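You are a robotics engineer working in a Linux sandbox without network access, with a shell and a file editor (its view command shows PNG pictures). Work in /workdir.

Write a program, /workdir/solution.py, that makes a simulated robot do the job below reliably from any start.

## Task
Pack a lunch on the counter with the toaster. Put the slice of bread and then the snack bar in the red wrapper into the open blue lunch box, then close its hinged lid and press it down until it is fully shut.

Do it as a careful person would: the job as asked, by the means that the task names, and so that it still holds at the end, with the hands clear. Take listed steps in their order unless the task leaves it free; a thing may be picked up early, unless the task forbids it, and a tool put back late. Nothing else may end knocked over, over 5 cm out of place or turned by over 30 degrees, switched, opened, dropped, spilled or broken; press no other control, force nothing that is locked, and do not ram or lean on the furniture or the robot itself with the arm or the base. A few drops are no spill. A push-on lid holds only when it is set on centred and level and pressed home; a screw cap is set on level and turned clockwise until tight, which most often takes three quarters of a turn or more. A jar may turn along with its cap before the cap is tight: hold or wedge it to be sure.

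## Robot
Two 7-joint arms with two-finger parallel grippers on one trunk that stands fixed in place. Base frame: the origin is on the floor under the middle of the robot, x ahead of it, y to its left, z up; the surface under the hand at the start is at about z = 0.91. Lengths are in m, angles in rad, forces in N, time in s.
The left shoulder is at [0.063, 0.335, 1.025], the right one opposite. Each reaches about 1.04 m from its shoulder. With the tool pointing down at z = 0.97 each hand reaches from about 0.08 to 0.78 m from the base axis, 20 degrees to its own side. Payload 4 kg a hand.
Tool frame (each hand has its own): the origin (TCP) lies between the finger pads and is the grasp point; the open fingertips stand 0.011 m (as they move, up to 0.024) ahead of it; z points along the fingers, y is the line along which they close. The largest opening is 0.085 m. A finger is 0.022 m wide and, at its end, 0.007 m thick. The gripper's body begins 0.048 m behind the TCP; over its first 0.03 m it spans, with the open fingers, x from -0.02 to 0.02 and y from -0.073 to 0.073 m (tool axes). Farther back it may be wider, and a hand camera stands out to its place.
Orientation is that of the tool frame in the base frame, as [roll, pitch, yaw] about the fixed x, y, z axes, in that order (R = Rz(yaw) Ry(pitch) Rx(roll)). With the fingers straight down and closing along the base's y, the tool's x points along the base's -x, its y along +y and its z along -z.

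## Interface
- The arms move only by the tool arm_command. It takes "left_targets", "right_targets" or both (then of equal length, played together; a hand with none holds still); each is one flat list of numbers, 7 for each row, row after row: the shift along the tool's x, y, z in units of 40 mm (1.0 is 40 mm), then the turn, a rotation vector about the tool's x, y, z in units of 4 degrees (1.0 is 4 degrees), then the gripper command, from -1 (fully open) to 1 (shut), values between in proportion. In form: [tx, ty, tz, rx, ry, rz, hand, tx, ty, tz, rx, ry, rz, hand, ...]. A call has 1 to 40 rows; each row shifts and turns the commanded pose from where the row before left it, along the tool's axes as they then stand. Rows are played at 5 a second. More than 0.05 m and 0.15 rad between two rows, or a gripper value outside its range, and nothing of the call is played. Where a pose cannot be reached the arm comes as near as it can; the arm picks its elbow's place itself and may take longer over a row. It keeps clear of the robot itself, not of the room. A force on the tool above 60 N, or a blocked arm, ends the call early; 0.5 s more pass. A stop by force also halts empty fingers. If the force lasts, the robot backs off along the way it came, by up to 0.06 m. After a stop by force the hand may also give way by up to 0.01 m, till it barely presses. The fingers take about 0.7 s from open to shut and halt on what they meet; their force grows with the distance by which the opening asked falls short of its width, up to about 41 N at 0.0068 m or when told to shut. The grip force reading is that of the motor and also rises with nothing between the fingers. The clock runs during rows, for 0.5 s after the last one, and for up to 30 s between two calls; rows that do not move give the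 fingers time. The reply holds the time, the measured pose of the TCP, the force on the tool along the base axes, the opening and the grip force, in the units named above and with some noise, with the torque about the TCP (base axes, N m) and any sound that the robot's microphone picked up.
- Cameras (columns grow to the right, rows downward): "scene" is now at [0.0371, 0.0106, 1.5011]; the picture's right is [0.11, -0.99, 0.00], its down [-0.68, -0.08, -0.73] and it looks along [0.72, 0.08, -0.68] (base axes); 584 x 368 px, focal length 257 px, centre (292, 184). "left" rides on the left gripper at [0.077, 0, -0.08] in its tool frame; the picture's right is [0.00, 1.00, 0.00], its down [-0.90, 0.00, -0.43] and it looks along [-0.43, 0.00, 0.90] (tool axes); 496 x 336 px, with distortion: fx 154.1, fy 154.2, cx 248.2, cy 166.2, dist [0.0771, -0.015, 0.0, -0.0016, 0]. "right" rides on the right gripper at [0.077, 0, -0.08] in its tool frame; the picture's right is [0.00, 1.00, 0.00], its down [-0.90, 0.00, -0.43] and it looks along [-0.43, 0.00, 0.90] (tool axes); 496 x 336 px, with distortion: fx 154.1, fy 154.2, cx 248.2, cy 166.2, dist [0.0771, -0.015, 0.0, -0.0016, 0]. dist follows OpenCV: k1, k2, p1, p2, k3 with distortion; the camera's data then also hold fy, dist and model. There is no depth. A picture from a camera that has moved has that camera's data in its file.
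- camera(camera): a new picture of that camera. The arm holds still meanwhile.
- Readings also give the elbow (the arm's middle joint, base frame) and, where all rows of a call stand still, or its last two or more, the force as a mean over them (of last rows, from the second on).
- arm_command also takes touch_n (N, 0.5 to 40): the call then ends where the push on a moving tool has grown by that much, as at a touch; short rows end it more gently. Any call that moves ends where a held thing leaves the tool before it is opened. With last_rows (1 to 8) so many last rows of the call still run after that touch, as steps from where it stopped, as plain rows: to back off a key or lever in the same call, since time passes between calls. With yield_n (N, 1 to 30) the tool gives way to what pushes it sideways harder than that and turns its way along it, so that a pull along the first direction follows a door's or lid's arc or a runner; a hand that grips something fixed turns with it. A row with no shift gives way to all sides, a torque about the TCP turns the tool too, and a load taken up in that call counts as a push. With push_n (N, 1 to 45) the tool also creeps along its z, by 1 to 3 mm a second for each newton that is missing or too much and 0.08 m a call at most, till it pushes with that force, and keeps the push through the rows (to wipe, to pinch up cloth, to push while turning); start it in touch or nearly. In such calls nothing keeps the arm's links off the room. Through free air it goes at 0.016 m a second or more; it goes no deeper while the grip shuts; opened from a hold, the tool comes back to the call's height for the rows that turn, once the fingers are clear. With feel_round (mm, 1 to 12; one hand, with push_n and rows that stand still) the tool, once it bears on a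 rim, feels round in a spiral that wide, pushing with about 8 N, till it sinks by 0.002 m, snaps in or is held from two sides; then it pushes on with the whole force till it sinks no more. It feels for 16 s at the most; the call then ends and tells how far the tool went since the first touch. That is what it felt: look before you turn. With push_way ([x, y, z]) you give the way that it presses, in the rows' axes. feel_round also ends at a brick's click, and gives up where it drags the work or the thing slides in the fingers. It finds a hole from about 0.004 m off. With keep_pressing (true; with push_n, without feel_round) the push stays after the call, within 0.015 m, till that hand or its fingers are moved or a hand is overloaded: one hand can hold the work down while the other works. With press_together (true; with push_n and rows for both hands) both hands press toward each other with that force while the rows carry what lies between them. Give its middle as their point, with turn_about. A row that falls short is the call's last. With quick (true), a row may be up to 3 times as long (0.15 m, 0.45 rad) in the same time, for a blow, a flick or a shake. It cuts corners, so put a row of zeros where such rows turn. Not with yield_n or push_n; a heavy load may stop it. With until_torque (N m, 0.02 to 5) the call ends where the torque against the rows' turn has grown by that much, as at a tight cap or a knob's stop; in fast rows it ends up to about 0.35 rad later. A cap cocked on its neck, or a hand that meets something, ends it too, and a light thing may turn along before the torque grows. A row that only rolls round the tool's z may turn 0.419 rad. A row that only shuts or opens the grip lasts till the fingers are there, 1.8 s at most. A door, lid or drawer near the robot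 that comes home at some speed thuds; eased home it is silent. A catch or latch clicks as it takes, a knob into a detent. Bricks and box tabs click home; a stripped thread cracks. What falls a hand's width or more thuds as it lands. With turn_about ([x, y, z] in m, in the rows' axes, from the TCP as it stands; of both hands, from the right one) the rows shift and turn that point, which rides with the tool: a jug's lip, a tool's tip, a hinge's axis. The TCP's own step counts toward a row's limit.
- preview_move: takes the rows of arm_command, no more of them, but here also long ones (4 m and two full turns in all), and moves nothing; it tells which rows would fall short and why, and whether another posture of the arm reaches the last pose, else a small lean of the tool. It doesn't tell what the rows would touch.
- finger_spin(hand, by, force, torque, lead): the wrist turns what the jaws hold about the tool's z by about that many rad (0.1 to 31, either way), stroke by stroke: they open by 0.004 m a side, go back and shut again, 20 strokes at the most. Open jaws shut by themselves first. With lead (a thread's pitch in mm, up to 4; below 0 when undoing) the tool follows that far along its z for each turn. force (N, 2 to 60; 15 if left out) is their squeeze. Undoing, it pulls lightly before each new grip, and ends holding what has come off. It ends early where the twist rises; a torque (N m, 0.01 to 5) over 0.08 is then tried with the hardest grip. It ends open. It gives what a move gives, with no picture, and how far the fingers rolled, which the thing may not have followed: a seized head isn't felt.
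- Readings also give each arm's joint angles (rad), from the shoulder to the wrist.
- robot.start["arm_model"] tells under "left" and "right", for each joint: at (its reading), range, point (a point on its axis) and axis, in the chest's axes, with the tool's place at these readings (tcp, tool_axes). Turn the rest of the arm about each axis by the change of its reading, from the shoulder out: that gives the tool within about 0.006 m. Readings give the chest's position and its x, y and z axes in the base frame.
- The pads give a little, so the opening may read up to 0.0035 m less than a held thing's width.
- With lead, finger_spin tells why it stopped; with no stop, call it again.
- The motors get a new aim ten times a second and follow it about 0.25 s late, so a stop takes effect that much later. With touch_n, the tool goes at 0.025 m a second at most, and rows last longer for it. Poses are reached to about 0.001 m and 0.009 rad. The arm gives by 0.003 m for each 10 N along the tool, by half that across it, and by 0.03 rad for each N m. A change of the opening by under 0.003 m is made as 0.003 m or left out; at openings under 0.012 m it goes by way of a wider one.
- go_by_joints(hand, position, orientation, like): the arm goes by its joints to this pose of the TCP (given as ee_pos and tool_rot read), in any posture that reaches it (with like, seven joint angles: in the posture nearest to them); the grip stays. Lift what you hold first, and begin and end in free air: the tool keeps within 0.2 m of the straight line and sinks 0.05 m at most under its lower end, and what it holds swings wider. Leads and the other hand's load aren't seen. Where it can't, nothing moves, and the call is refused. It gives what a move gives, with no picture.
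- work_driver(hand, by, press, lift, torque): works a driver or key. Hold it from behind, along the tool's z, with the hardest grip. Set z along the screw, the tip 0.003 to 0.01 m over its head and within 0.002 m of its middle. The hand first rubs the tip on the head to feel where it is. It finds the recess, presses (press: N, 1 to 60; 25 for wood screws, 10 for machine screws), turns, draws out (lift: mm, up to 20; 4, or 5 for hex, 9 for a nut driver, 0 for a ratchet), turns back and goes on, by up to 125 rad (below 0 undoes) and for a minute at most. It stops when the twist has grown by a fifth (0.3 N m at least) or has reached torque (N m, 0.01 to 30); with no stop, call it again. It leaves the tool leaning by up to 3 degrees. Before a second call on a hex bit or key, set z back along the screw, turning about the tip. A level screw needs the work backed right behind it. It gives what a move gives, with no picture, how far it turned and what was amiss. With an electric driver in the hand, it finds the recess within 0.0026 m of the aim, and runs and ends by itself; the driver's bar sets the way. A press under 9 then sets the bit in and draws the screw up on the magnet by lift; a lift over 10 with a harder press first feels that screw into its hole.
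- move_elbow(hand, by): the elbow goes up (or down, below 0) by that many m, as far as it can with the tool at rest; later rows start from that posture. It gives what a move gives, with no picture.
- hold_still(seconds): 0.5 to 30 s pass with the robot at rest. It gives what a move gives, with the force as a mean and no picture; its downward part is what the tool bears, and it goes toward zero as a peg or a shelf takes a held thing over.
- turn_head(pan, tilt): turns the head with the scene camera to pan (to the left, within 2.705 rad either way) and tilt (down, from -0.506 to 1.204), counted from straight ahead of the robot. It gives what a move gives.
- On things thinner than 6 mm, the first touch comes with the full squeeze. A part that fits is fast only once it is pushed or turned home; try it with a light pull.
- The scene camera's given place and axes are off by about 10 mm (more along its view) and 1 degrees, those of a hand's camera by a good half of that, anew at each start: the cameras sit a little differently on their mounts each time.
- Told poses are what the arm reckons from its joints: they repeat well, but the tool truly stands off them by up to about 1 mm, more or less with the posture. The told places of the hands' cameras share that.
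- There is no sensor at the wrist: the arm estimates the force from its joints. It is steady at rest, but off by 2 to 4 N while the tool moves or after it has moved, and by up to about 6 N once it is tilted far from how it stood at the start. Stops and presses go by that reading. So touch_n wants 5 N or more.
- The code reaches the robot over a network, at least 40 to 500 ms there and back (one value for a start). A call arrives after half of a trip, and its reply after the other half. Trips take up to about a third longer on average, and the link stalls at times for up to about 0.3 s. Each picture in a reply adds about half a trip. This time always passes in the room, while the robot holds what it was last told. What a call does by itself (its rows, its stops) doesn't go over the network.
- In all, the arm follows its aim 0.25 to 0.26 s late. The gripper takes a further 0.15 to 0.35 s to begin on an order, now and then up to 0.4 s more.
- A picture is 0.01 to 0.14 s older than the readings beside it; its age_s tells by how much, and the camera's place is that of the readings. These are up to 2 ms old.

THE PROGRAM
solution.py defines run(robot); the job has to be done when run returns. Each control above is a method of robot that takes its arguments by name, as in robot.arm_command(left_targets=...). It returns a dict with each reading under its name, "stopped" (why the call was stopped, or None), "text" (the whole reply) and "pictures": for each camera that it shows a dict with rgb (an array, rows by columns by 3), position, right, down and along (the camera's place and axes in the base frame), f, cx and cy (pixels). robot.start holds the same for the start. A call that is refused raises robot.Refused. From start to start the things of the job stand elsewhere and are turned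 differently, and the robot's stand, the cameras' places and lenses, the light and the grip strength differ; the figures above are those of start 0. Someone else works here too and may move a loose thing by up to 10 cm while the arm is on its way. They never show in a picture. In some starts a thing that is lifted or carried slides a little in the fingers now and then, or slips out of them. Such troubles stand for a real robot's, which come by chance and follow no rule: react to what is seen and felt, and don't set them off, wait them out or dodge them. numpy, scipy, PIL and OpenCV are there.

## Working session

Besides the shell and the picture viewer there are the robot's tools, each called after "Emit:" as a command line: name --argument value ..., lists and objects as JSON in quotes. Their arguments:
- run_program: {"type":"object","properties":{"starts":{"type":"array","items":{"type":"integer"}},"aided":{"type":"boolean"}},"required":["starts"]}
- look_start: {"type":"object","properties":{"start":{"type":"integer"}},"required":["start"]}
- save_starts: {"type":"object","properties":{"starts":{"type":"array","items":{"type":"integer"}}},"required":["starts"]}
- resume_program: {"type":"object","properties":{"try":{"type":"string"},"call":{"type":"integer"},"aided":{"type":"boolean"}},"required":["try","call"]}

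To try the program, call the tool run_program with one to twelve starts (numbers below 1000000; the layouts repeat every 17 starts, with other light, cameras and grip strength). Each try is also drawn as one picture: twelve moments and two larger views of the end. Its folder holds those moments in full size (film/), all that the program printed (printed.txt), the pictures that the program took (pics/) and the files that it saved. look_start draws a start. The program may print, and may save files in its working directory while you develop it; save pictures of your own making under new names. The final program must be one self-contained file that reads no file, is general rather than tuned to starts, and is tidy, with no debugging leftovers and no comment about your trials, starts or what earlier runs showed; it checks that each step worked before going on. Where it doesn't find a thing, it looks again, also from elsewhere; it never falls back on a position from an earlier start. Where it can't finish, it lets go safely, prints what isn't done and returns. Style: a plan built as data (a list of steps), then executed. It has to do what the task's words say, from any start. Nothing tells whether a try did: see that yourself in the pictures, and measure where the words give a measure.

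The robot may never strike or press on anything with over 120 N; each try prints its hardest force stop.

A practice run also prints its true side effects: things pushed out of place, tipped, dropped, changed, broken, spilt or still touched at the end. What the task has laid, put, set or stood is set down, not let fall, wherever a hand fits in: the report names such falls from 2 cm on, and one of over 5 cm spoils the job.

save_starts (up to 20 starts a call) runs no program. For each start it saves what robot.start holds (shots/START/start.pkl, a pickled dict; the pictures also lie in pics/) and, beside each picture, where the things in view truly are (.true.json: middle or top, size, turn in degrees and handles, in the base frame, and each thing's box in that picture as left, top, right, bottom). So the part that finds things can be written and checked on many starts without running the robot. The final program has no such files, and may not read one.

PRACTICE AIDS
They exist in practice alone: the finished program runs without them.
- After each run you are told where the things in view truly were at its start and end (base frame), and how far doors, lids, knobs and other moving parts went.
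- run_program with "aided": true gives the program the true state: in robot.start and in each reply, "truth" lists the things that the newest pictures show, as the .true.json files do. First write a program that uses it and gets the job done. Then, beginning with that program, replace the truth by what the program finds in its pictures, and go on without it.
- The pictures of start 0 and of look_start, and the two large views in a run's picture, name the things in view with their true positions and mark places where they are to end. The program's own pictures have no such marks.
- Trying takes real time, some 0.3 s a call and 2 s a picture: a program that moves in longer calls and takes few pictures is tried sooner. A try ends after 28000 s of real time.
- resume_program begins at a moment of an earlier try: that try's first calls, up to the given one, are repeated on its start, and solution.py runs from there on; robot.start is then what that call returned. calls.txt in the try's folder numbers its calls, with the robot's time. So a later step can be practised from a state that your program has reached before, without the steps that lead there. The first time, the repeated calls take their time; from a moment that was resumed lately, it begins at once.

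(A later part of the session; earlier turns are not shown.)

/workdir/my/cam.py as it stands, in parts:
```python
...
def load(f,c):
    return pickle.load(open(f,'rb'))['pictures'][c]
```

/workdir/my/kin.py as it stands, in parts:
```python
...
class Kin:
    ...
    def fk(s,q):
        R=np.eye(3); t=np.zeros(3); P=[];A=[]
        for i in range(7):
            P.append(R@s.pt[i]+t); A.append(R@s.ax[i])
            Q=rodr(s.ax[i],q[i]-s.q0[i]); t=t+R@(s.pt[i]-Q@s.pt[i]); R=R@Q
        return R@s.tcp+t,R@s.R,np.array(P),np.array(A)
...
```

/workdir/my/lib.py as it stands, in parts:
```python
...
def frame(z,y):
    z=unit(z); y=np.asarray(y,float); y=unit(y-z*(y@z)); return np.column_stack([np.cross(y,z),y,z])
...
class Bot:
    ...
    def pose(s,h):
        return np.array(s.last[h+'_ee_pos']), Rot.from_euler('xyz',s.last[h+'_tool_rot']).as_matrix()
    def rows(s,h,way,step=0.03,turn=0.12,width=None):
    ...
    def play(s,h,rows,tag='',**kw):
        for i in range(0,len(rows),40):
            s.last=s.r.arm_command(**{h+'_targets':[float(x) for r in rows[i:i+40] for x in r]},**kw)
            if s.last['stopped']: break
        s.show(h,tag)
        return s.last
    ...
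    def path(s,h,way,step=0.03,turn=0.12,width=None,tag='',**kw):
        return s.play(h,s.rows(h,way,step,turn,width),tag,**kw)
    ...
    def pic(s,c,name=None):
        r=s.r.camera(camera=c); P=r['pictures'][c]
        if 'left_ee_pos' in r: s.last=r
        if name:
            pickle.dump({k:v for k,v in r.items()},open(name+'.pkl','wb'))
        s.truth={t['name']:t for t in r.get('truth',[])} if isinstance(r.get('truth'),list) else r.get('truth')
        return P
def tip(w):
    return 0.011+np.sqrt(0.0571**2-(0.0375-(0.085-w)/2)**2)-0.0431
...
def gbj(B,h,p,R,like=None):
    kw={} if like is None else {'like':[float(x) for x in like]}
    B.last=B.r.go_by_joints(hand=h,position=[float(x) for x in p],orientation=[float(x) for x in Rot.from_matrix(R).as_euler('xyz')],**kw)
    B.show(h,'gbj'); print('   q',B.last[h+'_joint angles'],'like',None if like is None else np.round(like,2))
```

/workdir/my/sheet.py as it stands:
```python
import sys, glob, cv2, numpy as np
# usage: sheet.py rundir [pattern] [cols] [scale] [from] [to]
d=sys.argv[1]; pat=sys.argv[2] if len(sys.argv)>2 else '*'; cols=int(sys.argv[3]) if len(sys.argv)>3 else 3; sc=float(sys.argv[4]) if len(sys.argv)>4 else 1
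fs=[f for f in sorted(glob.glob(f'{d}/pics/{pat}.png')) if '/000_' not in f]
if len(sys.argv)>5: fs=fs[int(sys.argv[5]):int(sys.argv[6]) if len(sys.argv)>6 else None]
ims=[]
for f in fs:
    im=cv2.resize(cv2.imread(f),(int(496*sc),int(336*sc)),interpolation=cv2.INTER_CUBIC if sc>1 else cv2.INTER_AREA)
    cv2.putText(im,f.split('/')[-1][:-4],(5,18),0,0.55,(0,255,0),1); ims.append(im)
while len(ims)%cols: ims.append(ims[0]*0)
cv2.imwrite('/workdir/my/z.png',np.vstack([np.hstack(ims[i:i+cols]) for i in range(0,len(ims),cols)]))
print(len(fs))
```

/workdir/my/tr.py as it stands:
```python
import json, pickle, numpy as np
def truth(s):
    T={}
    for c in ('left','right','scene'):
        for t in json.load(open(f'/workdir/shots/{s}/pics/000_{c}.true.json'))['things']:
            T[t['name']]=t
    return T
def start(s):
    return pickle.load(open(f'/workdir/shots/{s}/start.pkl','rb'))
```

View /workdir/my/z.png

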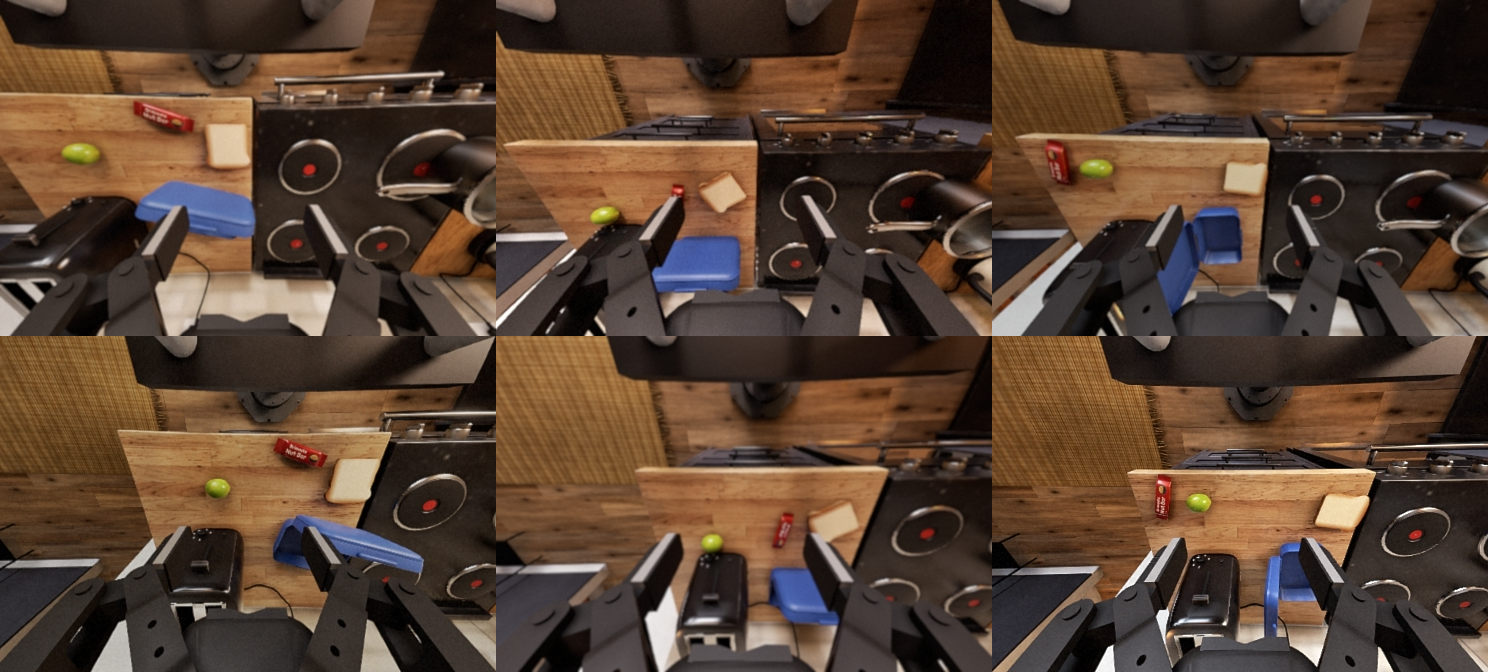

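```bash
mkdir -p /workdir/src; cd /workdir/src
cat > a_head.py <<'E'
"""Pack a lunch: the bread, then the snack bar, go into the lunch box, and its lid is pressed shut.

The slice is too soft to be pinched off the counter, so it is slid a little over the counter's
front edge, taken there by its faces and laid down flat in the box. Every thing is found in the
pictures and looked at again just before it is touched. PLAN, at the end, lists the steps.
"""
from dataclasses import dataclass, replace
from itertools import product
from typing import Callable, NamedTuple

import cv2
import numpy as np
from scipy.optimize import least_squares, minimize
from scipy.spatial.transform import Rotation

HANDS = ("left", "right")
UP = np.array([0.0, 0.0, 1.0])
DEG = np.pi / 180
TOP = 0.91                      # height of the counter

BREAD_SIZE = np.array([0.108, 0.103, 0.013])
BAR_SIZE = np.array([0.125, 0.034, 0.021])
BOX_SIZE = np.array([0.210, 0.138, 0.043])
TOASTER_SIZE = np.array([0.27, 0.17, 0.19])
FLOOR = TOP + 0.003             # height of the box's floor
HINGE = np.array([0.0, 0.071, 0.044])       # from the middle of the box's foot
LID_REACH, LID_DEPTH = 0.140, 0.026

OPEN, SHUT = 0.085, 0.002       # openings of the jaws


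class Setback(Exception):
    """Something did not go as meant; the step has to be looked at afresh."""


# ---------------------------------------------------------------- geometry

def unit(v):
    return v / np.linalg.norm(v, axis=-1, keepdims=True)


def wrap(angle, period=2 * np.pi):
    return (angle + period / 2) % period - period / 2


def heading(angle):
    return np.array([np.cos(angle), np.sin(angle), 0.0])


def spin(axis, angle):
    """The rotation by an angle about a unit axis."""
    x, y, z = axis
    cross = np.array([[0, -z, y], [z, 0, -x], [-y, x, 0]])
    return np.eye(3) + np.sin(angle) * cross + (1 - np.cos(angle)) * cross @ cross


def turn_between(a, b):
    """The rotation vector, in a's axes, that turns axes a into axes b."""
    return Rotation.from_matrix(a.T @ b).as_rotvec()


def pointing(azimuth, pitch, roll=0.0):
    """Tool axes with the fingers toward an azimuth and pitched down; unrolled, the camera is on top."""
    z = heading(azimuth) * np.cos(pitch) - UP * np.sin(pitch)
    x = heading(azimuth) * np.sin(pitch) + UP * np.cos(pitch)
    return np.column_stack([x, np.cross(z, x), z]) @ spin(UP, roll)


def fingertip(width):
    """How far the fingertips stand ahead of the TCP at an opening."""
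    return np.sqrt(0.0571 ** 2 - (np.asarray(width) / 2 - 0.005) ** 2) - 0.0321


class Pose(NamedTuple):
    place: np.ndarray
    axes: np.ndarray
    width: float

    def shifted(self, by):
        return self._replace(place=self.place + by)

    def backed(self, by):
        return self.shifted(-by * self.axes[:, 2])


def by_tips(point, axes, width):
    """The pose that puts the middle between the fingertips at a point."""
    return Pose(point - axes[:, 2] * fingertip(width), axes, width)


def by_lower_tip(point, axes, width):
    """The pose that puts the end of the lower pad at a point."""
    return by_tips(point + axes[:, 1] * np.sign(axes[2, 1]) * width / 2, axes, width)


def interpolate(start, goals, step):
    """Poses that lead through the goals, at most `step` m and five times as many rad apart."""
    poses = []
    for goal in goals:
        shift, turn = goal.place - start.place, turn_between(start.axes, goal.axes)
        angle = np.linalg.norm(turn)
        count = max(1, int(np.ceil(max(np.linalg.norm(shift) / step, angle / min(5 * step, 0.14)))))
        for part in np.arange(1, count + 1) / count:
            axes = start.axes @ spin(turn / max(angle, 1e-9), angle * part)
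            poses.append(Pose(start.place + shift * part, axes, goal.width))
        start = goal
    return poses


class Solid(NamedTuple):
    """A block, grown all round by a radius."""
    name: str
    middle: np.ndarray
    half: np.ndarray
    axes: np.ndarray = np.eye(3)
    radius: float = 0.0

    def distance(self, points):
        beyond = np.abs((points - self.middle) @ self.axes) - self.half
        outside = np.sqrt((np.maximum(beyond, 0) ** 2).sum(-1))
        return outside + np.minimum(beyond.max(-1), 0) - self.radius


def block(name, origin, axes, low, high, radius=0.0):
    """The solid between two corners that are given in a frame."""
    low, high = np.array(low, float), np.array(high, float)
    return Solid(name, origin + axes @ (low + high) / 2, (high - low) / 2, axes, radius)


def rod(name, a, b, radius):
    along = b - a
    axes = pointing(np.arctan2(along[1], along[0]), -np.arcsin(unit(along)[2]))
    return Solid(name, (a + b) / 2, UP * np.linalg.norm(along) / 2, axes, radius)


def clearance(points, radii, solids):
    """The gap from each of some balls to the nearest solid."""
    gap = np.full(points.shape[:-1], np.inf)
    for solid in solids:
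        gap = np.minimum(gap, solid.distance(points))
    return gap - radii

E
cat > b_arm.py <<'E'

# ---------------------------------------------------------------- the arms

PAD_BALLS = 16


def hand_balls(width):
    """Balls (x, y, z, radius; tool axes) that cover the hand; the first PAD_BALLS are the pads."""
    face, end = width / 2, float(fingertip(width))
    swing = np.arcsin(0.0375 / 0.0571) - np.arcsin((face - 0.005) / 0.0571)
    knuckle = (0.0306 + 0.0315 * np.cos(swing), -0.084 + 0.0315 * np.sin(swing))
    pads = [(0.0075, face + 0.0035, end - 0.004, 0.004), (0.007, face + 0.004, end - 0.013, 0.005),
            (0.006, face + 0.005, end - 0.023, 0.006), (0.005, face + 0.007, end - 0.034, 0.008)]
    links = [(0.007, face + 0.014, end - 0.046, 0.012), (0.007, face + 0.022, end - 0.054, 0.011),
             (0.006, (face + 0.024 + knuckle[0]) / 2, (end - 0.054 + knuckle[1]) / 2, 0.012),
             (0.006, *knuckle, 0.012), (0.0, 0.022, -0.07, 0.022)]
    balls = [(sx * x, sy * y, z, r) for x, y, z, r in pads + links for sx in (-1, 1) for sy in (-1, 1)]
    balls += [(0, 0, z, 0.048) for z in (-0.12, -0.16, -0.2, -0.24)]
    balls += [(0.082, y, -0.097, 0.027) for y in (-0.045, -0.015, 0.015, 0.045)]
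    return np.array(balls + [(0.052, 0, -0.12, 0.028)])


class Arm:
    """Kinematics of one arm, for many postures at once."""
    LINK_RADIUS = 0.065

    def __init__(self, start, hand):
        model = start["arm_model"][hand]
        chest, to_base = np.array(start["chest position"]), np.array(start["chest axes"]).T
        self.first = np.array(model["at"])
        self.low, self.high = np.array(model["range"]).T
        self.points = chest + np.array(model["point"]) @ to_base.T
        self.axes = unit(np.array(model["axis"]) @ to_base.T)
        self.tcp = chest + to_base @ model["tcp"]
        self.tool = Rotation.from_matrix(to_base @ np.array(model["tool_axes"]).T).as_matrix()
        self.cross = -np.cross(self.axes[:, None], np.eye(3))
        self.shoulder = self.points[1]
        self.wrist_back = np.linalg.norm(self.points[5] - self.tcp)
        self.parked = self.first - [1.6, 0, 0, 0, 0, 0, 1.0]

    def forward(self, q):
        """TCP, tool axes, and the points and axes of the joints."""
        angles = (q - self.first)[..., None, None]
        turns = np.eye(3) + np.sin(angles) * self.cross + (1 - np.cos(angles)) * (self.cross @ self.cross)
        frames = [turns[:, 0]]
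        for i in range(1, 7):
            frames.append(frames[-1] @ turns[:, i])
        frames = np.stack(frames, 1)
        links = np.diff(np.vstack([self.points, self.tcp]), axis=0)
        ends = self.points[0] + np.cumsum(np.einsum("njab,jb->nja", frames, links), axis=1)
        points = np.concatenate([np.broadcast_to(self.points[0], (len(q), 1, 3)), ends[:, :-1]], 1)
        return ends[:, -1], frames[:, -1] @ self.tool, points, np.einsum("njab,jb->nja", frames, self.axes)

    def solve(self, q, pose, rounds):
        """Least joint changes that bring postures to a pose, and the error that was left."""
        for _ in range(rounds):
            tcp, tool, points, axes = self.forward(q)
            turn = Rotation.from_matrix(pose.axes @ tool.transpose(0, 2, 1)).as_rotvec()
            error = np.hstack([pose.place - tcp, 0.3 * turn])
            rates = np.concatenate([np.cross(axes, tcp[:, None] - points), 0.3 * axes], 2)
            square = rates.transpose(0, 2, 1) @ rates + 1e-4 * np.eye(6)
            change = (rates @ np.linalg.solve(square, error[..., None]))[..., 0]
            q = q + change / np.maximum(1, np.abs(change).max(1, keepdims=True) / 0.5)
        return q, np.linalg.norm(error, axis=1)

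    def margin(self, q):
        return np.minimum(q - self.low, self.high - q).min(-1)

    def postures(self, pose, near, rng):
        """Distinct postures that reach a pose; the one that `near` leads to comes first."""
        seeds = np.vstack([near, rng.uniform(self.low, self.high, (90, 7))])
        q, error = self.solve(seeds, pose, 25)
        q = wrap(q)
        kept = []
        for posture in q[(error < 5e-4) & (self.margin(q) > 0.1)]:
            if all(np.abs(posture - other).max() > 0.25 for other in kept):
                kept.append(posture)
        return np.array(kept).reshape(-1, 7)

    def in_reach(self, poses):
        wrists = np.array([pose.backed(self.wrist_back).place for pose in poses])
        stretch = np.linalg.norm(wrists - self.shoulder, axis=1)
        return 0.26 < stretch.min() and stretch.max() < 0.728

    def link_gap(self, q, solids):
        """The gap between the arm's links and the solids, for each posture."""
        points = self.forward(q)[2]
        parts = np.linspace(0.2, 1, 5)[:, None]
        balls = [points[:, None, a] * (1 - parts) + points[:, None, b] * parts for a, b in ((1, 3), (3, 5))]
        return clearance(np.concatenate(balls, 1), self.LINK_RADIUS, solids).min(1)

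    def gap(self, q, width, solids):
        """The gap between the whole arm with its hand and the solids, for each posture."""
        tcp, tool = self.forward(q)[:2]
        balls = hand_balls(width)
        points = tcp[:, None] + balls[:, :3] @ tool.transpose(0, 2, 1)
        hand = clearance(points, balls[:, 3], solids + [self.foot()]).min(1)
        return np.minimum(hand, self.link_gap(q, solids))

    def foot(self):
        return rod("robot", self.shoulder - 0.3 * UP, self.shoulder, self.LINK_RADIUS + 0.02)

    def solids(self, q):
        """The arm in one posture, as the other arm has to keep clear of it."""
        tcp, _, points, _ = self.forward(q[None])
        joints = [points[0, 1], points[0, 3], points[0, 5], tcp[0]]
        return [self.foot()] + [rod("robot", a, b, 0.1) for a, b in zip(joints, joints[1:])]

E
cat > c_motion.py <<'E'

# ---------------------------------------------------------------- planning and playing motions

@dataclass
class Leg:
    """A stretch of the tool's way."""
    name: str
    goals: list
    step: float = 0.03          # m for each row
    touches: tuple = ()         # solids that the pads and the load may touch
    load: np.ndarray = None     # balls (x, y, z, radius; tool axes) of what is held or dragged
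    solids: list = None         # in place of the room's solids, where those move along


@dataclass
class Motion:
    """One way of doing something: a hand, its first pose, and the legs from there."""
    hand: str
    start: Pose
    legs: list
    cost: float = 0.0
    note: dict = None
    posture: np.ndarray = None

    def leg(self, name):
        return next(leg for leg in self.legs if leg.name == name)


def shortfall(value, wanted):
    """0 at or above the wanted value, rising to 1 at zero."""
    return np.clip(1 - value / wanted, 0, None) ** 2


class Body:
    """The robot's two arms: picks motions that fit the room, and plays them."""

    def __init__(self, robot, room):
        self.robot, self.room = robot, room
        self.reading = robot.start
        self.arms = {hand: Arm(robot.start, hand) for hand in HANDS}
        self.width = {hand: min(robot.start[hand + "_width"], OPEN) for hand in HANDS}
        self.trail = []
        self.rng = np.random.default_rng(0)
        head = np.array(robot.start["pictures"]["scene"]["position"])
        self.trunk = [block("robot", head, np.eye(3), (-0.2, -0.07, -0.05), (0, 0.07, 0.05), 0.04),
                      rod("robot", np.array([-0.12, 0, 0.7]), np.array([-0.12, 0, head[2]]), 0.07),
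                      block("robot", np.zeros(3), np.eye(3), (-0.4, -0.5, 0), (0.2, 0.5, 0.78)),
                      block("behind", np.zeros(3), np.eye(3), (-2, -2, 0), (-0.4, 2, 3))]

    def pose(self, hand):
        axes = Rotation.from_euler("xyz", self.reading[hand + "_tool_rot"]).as_matrix()
        return Pose(np.array(self.reading[hand + "_ee_pos"]), axes, self.width[hand])

    def posture(self, hand):
        return np.array(self.reading[hand + "_joint angles"])

    def is_parked(self, hand):
        return np.abs(self.posture(hand) - self.arms[hand].parked).max() < 0.1

    def robot_solids(self, hand, other_parked=True):
        other = HANDS[1 - HANDS.index(hand)]
        arm = self.arms[other]
        return self.trunk + arm.solids(arm.parked if other_parked else self.posture(other))

    # -- choosing

    def choose(self, motions, from_here=False, enough=5):
        """The cheapest of the motions that the arm can follow with room to spare, or None."""
        room, best, found, fitting = self.room.solids(), None, 0, []
        for motion in motions:
            keys = [motion.start] + [goal for leg in motion.legs for goal in leg.goals]
            if self.arms[motion.hand].in_reach(keys):
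                fitting.append(replace(motion, cost=motion.cost + 0.3 * self.is_parked(motion.hand)))
        fitting.sort(key=lambda motion: motion.cost)
        for motion in fitting:
            if found >= enough or (best and motion.cost >= best.cost):
                break
            motion, poses = self.rate_tool(motion, room)
            if motion.cost < (best.cost if best else np.inf):
                motion = self.rate_arm(motion, poses, room, from_here)
                found += bool(np.isfinite(motion.cost))
                if motion.cost < (best.cost if best else np.inf):
                    best = motion
        return best

    def rate_tool(self, motion, room):
        """Add the cost of the hand's and its load's nearness to things."""
        robot = self.robot_solids(motion.hand) + [self.arms[motion.hand].foot()]
        poses, least = [motion.start], np.inf
        for leg in motion.legs or [Leg("stay", [motion.start])]:
            way = [poses[-1]] * (len(poses) == 1) + interpolate(poses[-1], leg.goals, 0.02)
            places, axes = np.array([p.place for p in way]), np.array([p.axes for p in way])
            balls = np.array([hand_balls(p.width) for p in way])
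            hard = np.arange(balls.shape[1]) >= PAD_BALLS
            if leg.load is not None:
                balls = np.concatenate([balls, np.broadcast_to(leg.load, (len(way), *leg.load.shape))], 1)
                hard = np.append(hard, np.zeros(len(leg.load), bool))
            points = places[:, None] + balls[..., :3] @ axes.transpose(0, 2, 1)
            for solid in (leg.solids or room) + robot:
                counted = hard if solid.name in leg.touches else slice(None)
                least = min(least, (solid.distance(points[:, counted]) - balls[:, counted, 3]).min())
            if least < 0.002:
                return replace(motion, cost=np.inf), poses
            poses += way
        return replace(motion, cost=motion.cost + 2 * shortfall(least, 0.02)), poses

    def rate_arm(self, motion, poses, room, from_here):
        """Find the posture from which the arm follows the poses most easily, and add its cost."""
        arm, now = self.arms[motion.hand], self.posture(motion.hand)
        firsts = now[None] if from_here else arm.postures(motion.start, now, self.rng)
        track, alive = [firsts], np.arange(len(firsts))
        for pose in poses:
            if not len(alive):
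                return replace(motion, cost=np.inf)
            before = track[-1][alive]
            q, error = arm.solve(before, pose, 3)
            track.append(track[-1].copy())
            track[-1][alive] = q
            alive = alive[(error < 0.002) & (arm.margin(q) > 0.1) & (np.abs(q - before).max(1) < 0.4)]
        if not len(alive):
            return replace(motion, cost=np.inf)
        track = np.array(track)[:, alive]
        solids = room + self.robot_solids(motion.hand)
        gap = arm.link_gap(track[::2].reshape(-1, 7), solids).reshape(-1, len(alive)).min(0)
        costs = (2 * shortfall(arm.margin(track).min(0), 0.45) + 2 * shortfall(gap, 0.06)
                 + 0.15 * np.abs(track[0] - now).max(1) + 0.03 * np.abs(track[0] - now).sum(1)
                 + 0.02 * np.abs(np.diff(track, axis=0)).sum((0, 2)))
        costs[gap < 0.015] = np.inf
        return replace(motion, cost=motion.cost + costs.min(), posture=track[0, costs.argmin()])

    def route(self, hand, goal):
        """Postures that lead to the goal on straight lines in joint space, clear of everything."""
        arm, start, width = self.arms[hand], self.posture(hand), self.width[hand]
        solids = self.room.solids() + self.robot_solids(hand, other_parked=False)
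        ends = np.array([start, goal])
        end_gaps = np.minimum(arm.gap(ends, width, solids) - 0.003, 0.035)

        def free(a, b):
            q = np.linspace(a, b, int(np.abs(b - a).sum() / 0.05) + 2)
            from_ends = np.abs(q[:, None] - ends).max(2)
            wanted = np.minimum((end_gaps + 0.05 * from_ends).min(1), 0.035)
            return (arm.gap(q, width, solids) >= wanted).all()

        if free(start, goal):
            return [goal]
        trees = [[[start]], [[goal]]]
        for attempt in range(1500):
            growing, other = trees[attempt % 2], trees[1 - attempt % 2]
            aim = start + (goal - start) * self.rng.uniform() + self.rng.normal(0, 0.3 + attempt / 500, 7)
            aim = np.clip(aim, arm.low + 0.15, arm.high - 0.15)
            branch = min(growing, key=lambda way: np.linalg.norm(way[-1] - aim))
            aim = branch[-1] + (aim - branch[-1]) / max(1, np.abs(aim - branch[-1]).max() / 0.7)
            if not free(branch[-1], aim):
                continue
            growing.append(branch + [aim])
            meeting = min(other, key=lambda way: np.linalg.norm(way[-1] - aim))
            if free(aim, meeting[-1]):
                way = (growing[-1] + meeting[::-1])[::1 if attempt % 2 == 0 else -1]
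                stops, i = [], 0
                while i < len(way) - 1:
                    i = next(j for j in range(len(way) - 1, i, -1) if j == i + 1 or free(way[i], way[j]))
                    stops.append(way[i])
                return stops
        raise Setback("no free way for the arm")

    # -- moving

    def travel(self, hand, goal):
        """Go through free air to a posture."""
        arm = self.arms[hand]
        for stop in self.route(hand, goal):
            now = self.posture(hand)
            for q in np.linspace(now, stop, int(np.ceil(np.abs(stop - now).max() / 0.8)) + 1)[1:]:
                tcp, tool = arm.forward(q[None])[:2]
                try:
                    self.reading = self.robot.go_by_joints(
                        hand=hand, position=tcp[0].tolist(), like=q.tolist(),
                        orientation=Rotation.from_matrix(tool[0]).as_euler("xyz").tolist())
                except self.robot.Refused as refusal:
                    raise Setback(f"a move was refused: {refusal}")
                if self.reading["stopped"] or np.abs(self.posture(hand) - q).max() > 0.3:
                    raise Setback(f"the arm did not arrive: {self.reading['stopped']}")

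    def park(self, hand):
        if not self.is_parked(hand):
            self.travel(hand, self.arms[hand].parked)

    def reach(self, motion):
        """Bring the hand to the first pose of a motion, with the other arm out of the way."""
        hand = motion.hand
        self.park(HANDS[1 - HANDS.index(hand)])
        if np.abs(motion.posture - self.posture(hand)).max() > 0.12:
            self.travel(hand, motion.posture)
        now = self.pose(hand)
        if (now.width != motion.start.width or np.linalg.norm(now.place - motion.start.place) > 0.001
                or np.linalg.norm(turn_between(now.axes, motion.start.axes)) > 0.01):
            self.follow(hand, Leg("start", [motion.start] * 2))
        self.trail = []

    def send(self, hand, poses, **options):
        """Play up to 40 poses as rows and return the reply."""
        rows, before = [], self.pose(hand)
        for pose in poses:
            rows += [*(before.axes.T @ (pose.place - before.place) / 0.04),
                     *(turn_between(before.axes, pose.axes) / (4 * DEG)),
                     np.clip(1 - 2 * pose.width / OPEN, -1, 1)]
            before = pose
        try:
            self.reading = self.robot.arm_command(**{hand + "_targets": [float(x) for x in rows]}, **options)
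        except self.robot.Refused as refusal:
            raise Setback(f"a move was refused: {refusal}")
        self.width[hand] = poses[-1].width
        return self.reading

    def follow(self, hand, *legs, **options):
        """Play legs to their end, or raise a Setback."""
        poses = [self.pose(hand)]
        for leg in legs:
            poses += interpolate(poses[-1], leg.goals, leg.step)
        for i in range(1, len(poses), 40):
            part = poses[i:i + 40]
            reply, now = self.send(hand, part, **options), self.pose(hand)
            if (reply["stopped"] or np.linalg.norm(now.place - part[-1].place) > 0.005
                    or np.linalg.norm(turn_between(now.axes, part[-1].axes)) > 0.05):
                raise Setback(f"the move '{legs[-1].name}' ended early: {reply['stopped']}")

    def jaws(self, hand, width):
        """Set the opening and return what it then reads."""
        return self.send(hand, [self.pose(hand)._replace(width=width)] * 4)[hand + "_width"]

E
cat > /workdir/my/t_core.py <<'E'
import sys; sys.path.insert(0,'/workdir/my')
from tr import *
exec(''.join(open(f'/workdir/src/{f}.py').read() for f in ('a_head','b_arm','c_motion')))
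from kin import Kin
import time
st=start(0); A=Arm(st,'left'); K=Kin(st,'left')
q=np.array([[0.3,0.5,-0.2,1.0,0.4,1.2,0.3]])
print(A.forward(q)[0],K.fk(q[0])[0]); print(np.abs(A.forward(q)[1][0]-K.fk(q[0])[1]).max(),np.abs(A.forward(q)[2][0]-K.fk(q[0])[2]).max())
from lib import tip
print([(fingertip(w),tip(w)) for w in (0.002,0.045,0.085)])
t=time.time(); P=A.postures(Pose(np.array([0.5,0.1,1.0]),pointing(0,60*DEG),0.05),A.first,np.random.default_rng(0)); print(len(P),time.time()-t)
for h in HANDS:
    A=Arm(st,h); print(A.forward(A.parked[None])[0],A.forward(A.parked[None])[1].round(2))
print(hand_balls(0.04)[16:36:4],hand_balls(0.085)[16:36:4])
E
python3 /workdir/my/t_core.py
```

```text
[[0.68802668 0.14520655 1.1544309 ]] [0.68799762 0.14534415 1.15443091]
0.00014734110521918975 0.0001230876693267824
[(np.float64(0.024859722611684128), np.float64(0.02485972261168412)), (np.float64(0.022252184868687658), np.float64(0.022252184868687658)), (np.float64(0.01095995819784315), np.float64(0.01095995819784315))]
31 0.011801719665527344
[[0.2382 0.6231 1.2075]] [[[ 0.86 -0.52  0.  ]
  [-0.52 -0.86  0.  ]
  [-0.   -0.   -1.  ]]]
[[ 0.2359 -0.6222  1.2073]] [[[ 0.86  0.51  0.  ]
  [ 0.51 -0.86  0.  ]
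  [ 0.   -0.   -1.  ]]]
[[-0.007  -0.034  -0.023   0.012 ]
 [-0.007  -0.042  -0.031   0.011 ]
 [-0.006  -0.0515 -0.0506  0.012 ]
 [-0.006  -0.059  -0.0703  0.012 ]
 [-0.     -0.022  -0.07    0.022 ]] [[-0.007  -0.0565 -0.035   0.012 ]
 [-0.007  -0.0645 -0.043   0.011 ]
 [-0.006  -0.0643 -0.0635  0.012 ]
 [-0.006  -0.0621 -0.084   0.012 ]
 [-0.     -0.022  -0.07    0.022 ]]
```

```bash
cd /workdir/src
cat > d_room.py <<'E'

# ---------------------------------------------------------------- what is known of the room

class Spot(NamedTuple):
    """Where a thing stands: the middle of its foot, and its turn about the vertical."""
    place: np.ndarray
    yaw: float

    @property
    def axes(self):
        return spin(UP, self.yaw)

    def at(self, local):
        return self.place + np.asarray(local) @ self.axes.T

    def local(self, points):
        return (points - self.place) @ self.axes

    def solid(self, name, size, radius=0.0):
        return block(name, self.place, self.axes, size * (-0.5, -0.5, 0), size * (0.5, 0.5, 1), radius)


def lid_frame(box, angle):
    """The hinge's middle and the lid's axes; the lid lies along their -y, its back is toward z."""
    return box.at(HINGE), box.axes @ spin((1, 0, 0), -angle)


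@dataclass
class Room:
    corner: Spot = None         # the counter's front left corner, x leading in from its front edge
    toaster: Spot = None
    fruit: Spot = None
    bread: Spot = None
    bar: Spot = None
    box: Spot = None
    lid: float = 105 * DEG
    held: str = None

    def solids(self):
        if self.corner is None:
            return [block("counter", np.zeros(3), np.eye(3), (0.22, -2, 0), (2, 2, TOP + 0.19)),
                    block("cabinet", np.zeros(3), np.eye(3), (0.47, -2, TOP + 0.49), (2, 2, 3))]
        fixed = (("counter", (0, -0.65, -1), (1, 0, 0)),
                 ("hob", (0, 0, -1), (1, 2, 0.003)),
                 ("hob", (-0.07, 0, -1), (0, 2, -0.03)),
                 ("pans", (0.03, 0.22, 0), (1, 2, 0.15)),
                 ("wall", (0.59, -1, -1), (1, 2, 2)),
                 ("cabinet", (0.2, -1, 0.49), (1, -0.05, 2)),
                 ("hood", (0.05, -1, 0.72), (1, 2, 2)))
        solids = [block(name, self.corner.place, self.corner.axes, low, high) for name, low, high in fixed]
        for name, size, spare in (("toaster", TOASTER_SIZE + (0.04, 0, 0), 0.01), ("bread", BREAD_SIZE, 0),
                                  ("fruit", np.array([0.03, 0.03, 0.033]), 0.017), ("bar", BAR_SIZE, 0)):
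            if getattr(self, name) is not None and name != self.held:
                solids.append(getattr(self, name).solid(name, size, spare))
        if self.box is not None:
            for side in (-1, 1):
                for middle, size in (((side * 0.101, 0, 0), (0.008, 0.138, 0.043)),
                                     ((0, side * 0.066, 0), (0.21, 0.008, 0.043))):
                    solids.append(Spot(self.box.at(middle), self.box.yaw).solid("box", np.array(size)))
            solids.append(block("lid", *lid_frame(self.box, self.lid),
                                (-0.106, -LID_REACH - 0.003, 0), (0.106, 0, LID_DEPTH)))
        return solids

E
cat > /workdir/my/c1.py <<'E'
import pickle, time
def run(robot):
    room=Room(); B=Body(robot,room); log=[]
    T={t['name']:t for t in robot.start['truth']}
    def snap(c,tag):
        r=robot.camera(camera=c)
        for t in r.get('truth',[]): T[t['name']]=t
        log.append(dict(tag=tag,cam=c,pic=r['pictures'][c],truth=dict(T),poses={h:tuple(B.pose(h)) for h in HANDS},q={h:B.posture(h) for h in HANDS}))
    for c in ('left','right','scene'):
        log.append(dict(tag='start',cam=c,pic=robot.start['pictures'][c],truth=dict(T),poses={h:tuple(B.pose(h)) for h in HANDS},q={h:B.posture(h) for h in HANDS}))
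    def go(ms,tag):
        m=B.choose(ms)
        if m is None: print('no motion',tag); return
        B.reach(m); print(tag,round(m.cost,2),B.reading['clock'],np.round(B.posture(m.hand)-m.posture,2)); snap(m.hand,tag)
    V=lambda h,p,az,pi,ro:[Motion(h,Pose(np.array(p),pointing(az*DEG,pi*DEG,ro*DEG),OPEN),[])]
    go(V('right',(0.45,-0.22,1.18),0,70,-90),'s')
    go(V('right',(0.40,-0.10,1.18),0,75,0),'s')
    B.park('right'); snap('scene','parked')
    go(V('left',(0.47,0.05,1.18),0,70,90),'s')
    go(V('left',(0.40,0.0,1.18),0,75,0),'s')
    go(V('left',(0.47,-0.05,1.18),0,70,-90),'s')
    k=T['toaster browning dial']['centre']; d=np.array([k[0]-0.571,k[1]+0.28,0])
    room.corner=Spot(np.array([0.325,0.155,TOP])+d,0); room.toaster=Spot(np.array([0.712,-0.25,TOP])+d,0)
    sp=lambda n:Spot(np.array([*T[n]['centre'][:2],TOP]),T[n].get('yaw',0)*DEG)
    room.box=sp('lunch box'); room.bar=sp('snack bar'); room.bread=sp('slice of bread'); room.fruit=sp('lime')
    def views(target,dist,pitches,w,azs=range(0,360,30)):
        return [Motion('left',Pose(target,pointing(az*DEG,p*DEG,r*DEG),w).backed(dist),[],(90-p)/100) for az in azs for p in pitches for r in ((0,90,180,270) if p<90 else (0,))]
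    go(views(room.bread.place,0.12,(90,),0.045),'bread')
    go(views(room.bar.place,0.12,(90,70),0.06),'bar')
    go(views(room.box.place+0.03*UP,0.2,(75,60),OPEN,[room.box.yaw/DEG,room.box.yaw/DEG+180]),'box')
    pickle.dump(log,open('log.pkl','wb'))
E
cd /workdir; cat src/a_head.py src/b_arm.py src/c_motion.py src/d_room.py my/c1.py > solution.py
```

```text
(no output)
```

Emit:
run_program --starts '[102,105]' --aided true

```text
start 102: the program ran to its end; ended at 64 s after 36 calls; force stops 0; side effects: none; picture: runs/015_start102/film.png
truly, at the start (base frame, m): slice of bread middle [0.422, 0.044, 0.917]; lunch box middle [0.712, 0.015, 0.931], turned 180.0 degrees; snack bar middle [0.352, -0.134, 0.921], turned 90.0 degrees; lunch box lid middle [0.711, -0.097, 1.02], turned to 105.0 degrees (shut 0.0, open 105.0); lime middle [0.45, -0.305, 0.933], turned -90.0 degrees; toaster cancel button middle [0.575, -0.22, 0.948], slid to -0.0 (shut 0.0, open 0.002); range oven dial middle [0.332, 0.25, 0.857], turned to 0.0 degrees (shut 0.0, open 260.0); toaster browning dial middle [0.571, -0.28, 0.948], turned to 100.0 degrees (shut 0.0, open 250.0); toaster lever middle [0.681, -0.25, 1.036], slid to -0.0 (shut 0.0, open 0.076); range front right knob middle [0.332, 0.354, 0.857], turned to 180.0 degrees (shut 180.0, open 0.0); toaster middle [0.712, -0.25, 1.005], turned -90.0 degrees
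truly, at the end (base frame, m): slice of bread middle [0.422, 0.044, 0.917]; lunch box middle [0.712, 0.015, 0.931], turned 180.0 degrees; snack bar middle [0.352, -0.134, 0.921], turned 90.0 degrees; lunch box lid middle [0.711, -0.097, 1.02], turned to 105.0 degrees (shut 0.0, open 105.0); lime middle [0.45, -0.305, 0.933], turned -90.0 degrees; toaster cancel button middle [0.575, -0.22, 0.948], slid to -0.0 (shut 0.0, open 0.002); toaster browning dial middle [0.571, -0.28, 0.948], turned to 100.0 degrees (shut 0.0, open 250.0); top stove counter drawer middle [0.574, -0.14, 0.778], slid to 0.0 (shut 0.0, open 0.475); toaster middle [0.712, -0.25, 1.005], turned -90.0 degrees; range oven dial middle [0.332, 0.25, 0.857], turned to 0.0 degrees (shut 0.0, open 260.0)
truly, parts that move: lunch box lid turns from 0 (shut) to 105 (open) degrees: 105 at the start, 105 to 105 on the way, 105 at the end; toaster cancel button slides from 0 (shut) to 2 (open) mm: -0 at the start, -0 to -0 on the way, -0 at the end; range oven dial turns from 0 (shut) to 260 (open) degrees: 0 at the start, 0 to 0 on the way, 0 at the end; toaster browning dial turns from 0 (shut) to 250 (open) degrees: 100 at the start, 100 to 100 on the way, 100 at the end; toaster lever slides from 0 (shut) to 76 (open) mm: -0 at the start, -0 to -0 on the way, -0 at the end; range front right knob turns from 180 (shut) to 0 (open) degrees: 180 at the start, 180 to 180 on the way, 180 at the end; range back right knob turns from 180 (shut) to 0 (open) degrees: 180 at the start, 180 to 180 on the way, 180 at the end; range back left knob turns from 180 (shut) to 0 (open) degrees: 180 at the start, 180 to 180 on the way, 180 at the end
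s 0.28 12.5 [ 0.01 -0.    0.01  0.    0.01  0.   -0.  ]
s 0.37 22.4 [ 0.01 -0.    0.01  0.    0.   -0.   -0.  ]
s 0.56 40.2 [ 0.01 -0.01  0.03  0.   -0.01 -0.01  0.  ]
s 0.33 47.3 [-0.02  0.   -0.03 -0.    0.01  0.01 -0.01]
s 0.5 54.5 [ 0.   -0.    0.01  0.01 -0.   -0.01  0.  ]
bread 0.14 59.5 [ 0.01 -0.    0.02  0.   -0.01 -0.   -0.  ]
bar 0.09 63.7 [ 0.01 -0.    0.03  0.   -0.02 -0.    0.01]
no motion box

start 105: the program ran to its end; ended at 92 s after 45 calls; force stops 0; side effects: none; picture: runs/015_start105/film.png
truly, at the start (base frame, m): slice of bread middle [0.386, 0.1, 0.917]; lunch box middle [0.578, 0.032, 0.931], turned 74.0 degrees; snack bar middle [0.317, -0.034, 0.921], turned 72.0 degrees; lunch box lid middle [0.471, 0.063, 1.02], turned to 105.0 degrees (shut 0.0, open 105.0); lime middle [0.4, -0.23, 0.933], turned -90.0 degrees; toaster cancel button middle [0.525, -0.22, 0.948], slid to -0.0 (shut 0.0, open 0.002); range oven dial middle [0.282, 0.25, 0.857], turned to 0.0 degrees (shut 0.0, open 260.0); toaster lever middle [0.631, -0.25, 1.036], slid to -0.0 (shut 0.0, open 0.076); toaster browning dial middle [0.522, -0.28, 0.948], turned to 100.0 degrees (shut 0.0, open 250.0); range front right knob middle [0.282, 0.354, 0.857], turned to 180.0 degrees (shut 180.0, open 0.0); toaster middle [0.662, -0.25, 1.005], turned -90.0 degrees
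truly, at the end (base frame, m): slice of bread middle [0.386, 0.1, 0.917]; lunch box middle [0.578, 0.032, 0.931], turned 74.0 degrees; snack bar middle [0.317, -0.034, 0.921], turned 72.0 degrees; lunch box lid middle [0.471, 0.063, 1.02], turned to 105.0 degrees (shut 0.0, open 105.0); toaster plug middle [0.885, 0.0, 1.08], turned -90.0 degrees; toaster cord middle [0.826, -0.082, 0.937]; toaster lever middle [0.631, -0.25, 1.036], slid to -0.0 (shut 0.0, open 0.076); toaster middle [0.662, -0.25, 1.005], turned -90.0 degrees; range oven dial middle [0.282, 0.25, 0.857], turned to 0.0 degrees (shut 0.0, open 260.0); top stove counter drawer middle [0.524, -0.14, 0.778], slid to 0.0 (shut 0.0, open 0.475); toaster browning dial middle [0.522, -0.28, 0.948], turned to 100.0 degrees (shut 0.0, open 250.0)
truly, parts that move: lunch box lid turns from 0 (shut) to 105 (open) degrees: 105 at the start, 105 to 105 on the way, 105 at the end; toaster cancel button slides from 0 (shut) to 2 (open) mm: -0 at the start, -0 to -0 on the way, -0 at the end; range oven dial turns from 0 (shut) to 260 (open) degrees: 0 at the start, 0 to 0 on the way, 0 at the end; toaster lever slides from 0 (shut) to 76 (open) mm: -0 at the start, -0 to -0 on the way, -0 at the end; toaster browning dial turns from 0 (shut) to 250 (open) degrees: 100 at the start, 100 to 100 on the way, 100 at the end; range front right knob turns from 180 (shut) to 0 (open) degrees: 180 at the start, 180 to 180 on the way, 180 at the end; range back right knob turns from 180 (shut) to 0 (open) degrees: 180 at the start, 180 to 180 on the way, 180 at the end; range back left knob turns from 180 (shut) to 0 (open) degrees: 180 at the start, 180 to 180 on the way, 180 at the end
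s 0.29 12.5 [ 0.02  0.    0.01 -0.   -0.    0.   -0.01]
s 0.37 22.9 [ 0.01 -0.    0.01 -0.    0.    0.   -0.  ]
s 0.51 42.6 [ 0.02 -0.    0.02 -0.   -0.    0.    0.  ]
s 0.32 50.7 [ 0.01  0.    0.02 -0.   -0.    0.    0.  ]
s 0.5 60.9 [ 0.    0.01 -0.   -0.01  0.    0.01 -0.  ]
bread 0.37 70.8 [-0.    0.    0.   -0.01 -0.    0.01  0.  ]
bar 0.1 76.6 [ 0.01  0.    0.01  0.    0.   -0.   -0.01]
box 0.79 91.8 [ 0.02 -0.    0.05 -0.01 -0.03  0.01  0.01]
```

```bash
cd /workdir; python3 my/sheet.py runs/015_start105 '*' 3 1.1
```

```text
9
```

View /workdir/my/z.png

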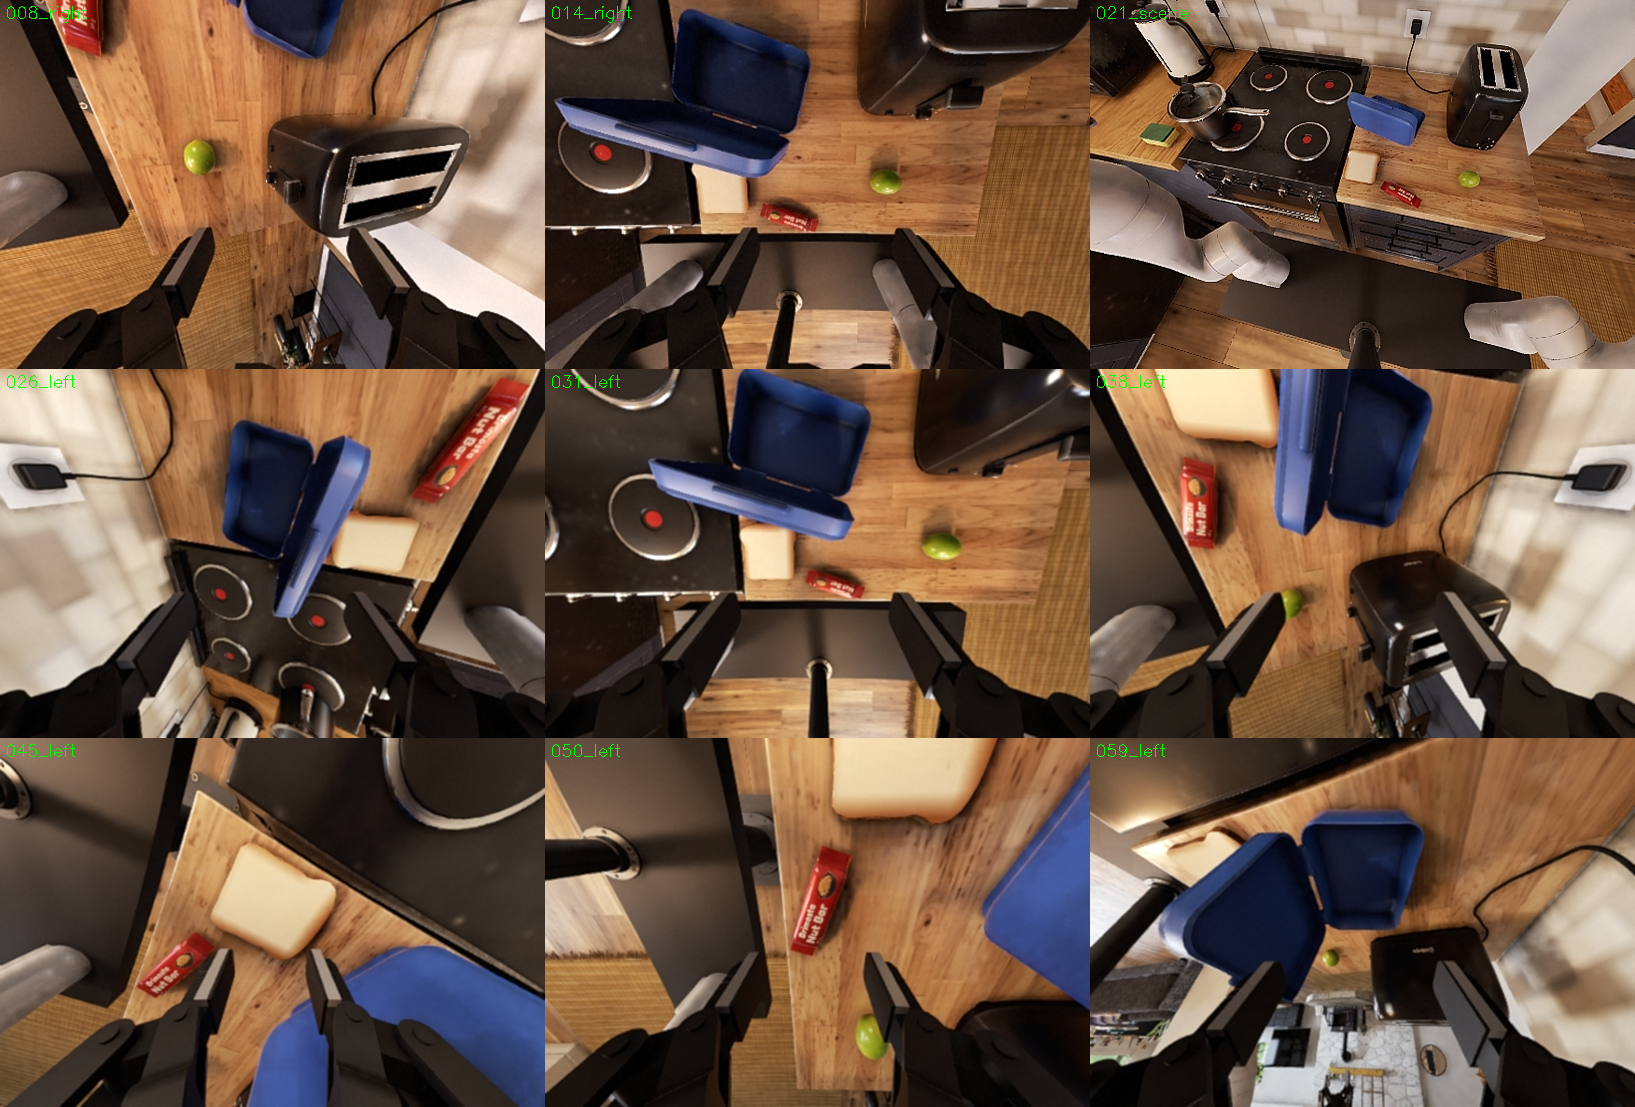

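```bash
cd /workdir/src
cat > e_shot.py <<'E'

# ---------------------------------------------------------------- pictures

class Shot:
    """A picture together with the camera that took it."""

    def __init__(self, camera, picture, hand_pose=None):
        self.camera, self.rgb = camera, np.ascontiguousarray(picture["rgb"])
        self.focal = np.array([picture["f"], picture.get("fy", picture["f"])])
        self.centre = np.array([picture["cx"], picture["cy"]]) - 0.5
        self.bend = np.array(picture.get("dist", np.zeros(5)), float)
        self.told_place = np.array(picture["position"], float)
        told = np.column_stack([picture["right"], picture["down"], picture["along"]])
        self.told_axes = Rotation.from_matrix(told).as_matrix()
        self.correct(np.zeros(6))
        self.clear = np.ones(self.rgb.shape[:2], np.uint8)
        if hand_pose is not None:
            self.blank_fingers(hand_pose)

    def correct(self, mount):
        """Apply the camera's mounting error: a shift and a turn, both in its own axes."""
        self.place = self.told_place + self.told_axes @ mount[:3]
        self.axes = self.told_axes @ Rotation.from_rotvec(mount[3:]).as_matrix()

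    def pixels(self, points):
        seen = (points - self.place) @ self.axes
        flat = seen[..., :2] / np.maximum(seen[..., 2:], 0.005)
        x, y = flat[..., 0], flat[..., 1]
        k1, k2, p1, p2, k3 = self.bend
        r2 = np.minimum(x * x + y * y, 4)
        bent = flat * (1 + r2 * (k1 + r2 * (k2 + r2 * k3)))[..., None]
        x, y = np.clip(x, -2, 2), np.clip(y, -2, 2)
        bent += np.stack([2 * p1 * x * y + p2 * (r2 + 2 * x * x), p1 * (r2 + 2 * y * y) + 2 * p2 * x * y], -1)
        return np.clip(self.centre + self.focal * bent, -5000, 5000)

    def on_level(self, pixels, height):
        """The points at a height that pixels show."""
        flat = cv2.undistortPoints(((pixels - self.centre) / self.focal).reshape(-1, 1, 2), np.eye(3), self.bend)
        rays = np.column_stack([flat[:, 0], np.ones(len(flat))]) @ self.axes.T
        return self.place + rays * (height - self.place[2]) / np.minimum(rays[:, 2:], -1e-3)

    def sample(self, image, points):
        """An image of this shot, read where the points (rows by columns by 3) fall; 0 outside it."""
        return cv2.remap(image, self.pixels(points).astype(np.float32), None, cv2.INTER_LINEAR)

    def blank(self, points):
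        """Mark the part of the picture that a convex body covers as telling nothing."""
        cv2.fillConvexPoly(self.clear, cv2.convexHull(np.int32(self.pixels(points))), 0)

    def blank_fingers(self, pose):
        corners = np.array(list(product((-1, 1), repeat=3)))
        balls = hand_balls(pose.width)[:PAD_BALLS + 20]
        cubes = pose.place + (balls[:, None, :3] + corners * (balls[:, None, 3:] * 0.8 + 0.005)) @ pose.axes.T
        for i, side in product(range(0, len(balls) - 8, 4), (0, 1)):
            self.blank(cubes[i + side:i + 8:2].reshape(-1, 3))
        self.blank(pose.place + (corners * (0.022, 0.06, 0.015) + (0, 0, -0.058)) @ pose.axes.T)


def level_grid(middle, half, cell, height):
    """A square grid of points on a level; rows run along x, columns along y."""
    steps = np.arange(-half, half + cell / 2, cell)
    x, y = np.meshgrid(middle[0] + steps, middle[1] + steps, indexing="ij")
    return np.stack([x, y, np.full_like(x, height)], -1)

E
cat > /workdir/my/dv.py <<'E'
import sys, pickle, glob, time, os
sys.path.insert(0,'/workdir/my')
_src='/workdir/src/'
for _f in sorted(glob.glob(_src+'[a-y]_*.py')):
    exec(compile(open(_f).read(),_f,'exec'))
np.set_printoptions(precision=4, suppress=True, linewidth=170)
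def logs(pat='*'):
    return sorted(glob.glob(f'/workdir/runs/{pat}/log.pkl'))
def shots_of(f):
    L=pickle.load(open(f,'rb')); S=[]
    for e in L:
        s=Shot(e['cam'],e['pic'],Pose(*e['poses'][e['cam']]) if e['cam']!='scene' else None); s.tag=e['tag']; s.truth=e['truth']; S.append(s)
    return S
def show(ims,cols,scale=1,f='/workdir/my/z.png'):
    ims=[cv2.cvtColor(i,cv2.COLOR_GRAY2RGB) if i.ndim==2 else i for i in ims]
    h=max(i.shape[0] for i in ims); w=max(i.shape[1] for i in ims)
    ims=[np.pad(i,((0,h-i.shape[0]),(0,w-i.shape[1]),(0,0))) for i in ims]
    while len(ims)%cols: ims.append(ims[0]*0)
    im=np.vstack([np.hstack(ims[i:i+cols]) for i in range(0,len(ims),cols)])
    if scale!=1: im=cv2.resize(im,None,fx=scale,fy=scale,interpolation=cv2.INTER_CUBIC if scale>1 else cv2.INTER_AREA)
    cv2.imwrite(f,im[...,::-1])
E
cd /workdir; cat > my/t1.py <<'E'
from dv import *
S=shots_of(logs('015_start102')[0])
G=level_grid((0.56,-0.08),0.42,0.002,TOP)[::-1,::-1]
show([s.sample(s.rgb*(s.clear[...,None]*0.6+0.4),G).astype(np.uint8) for s in S],4)
E
cd my; python3 t1.py
```

```text
(no output)
```

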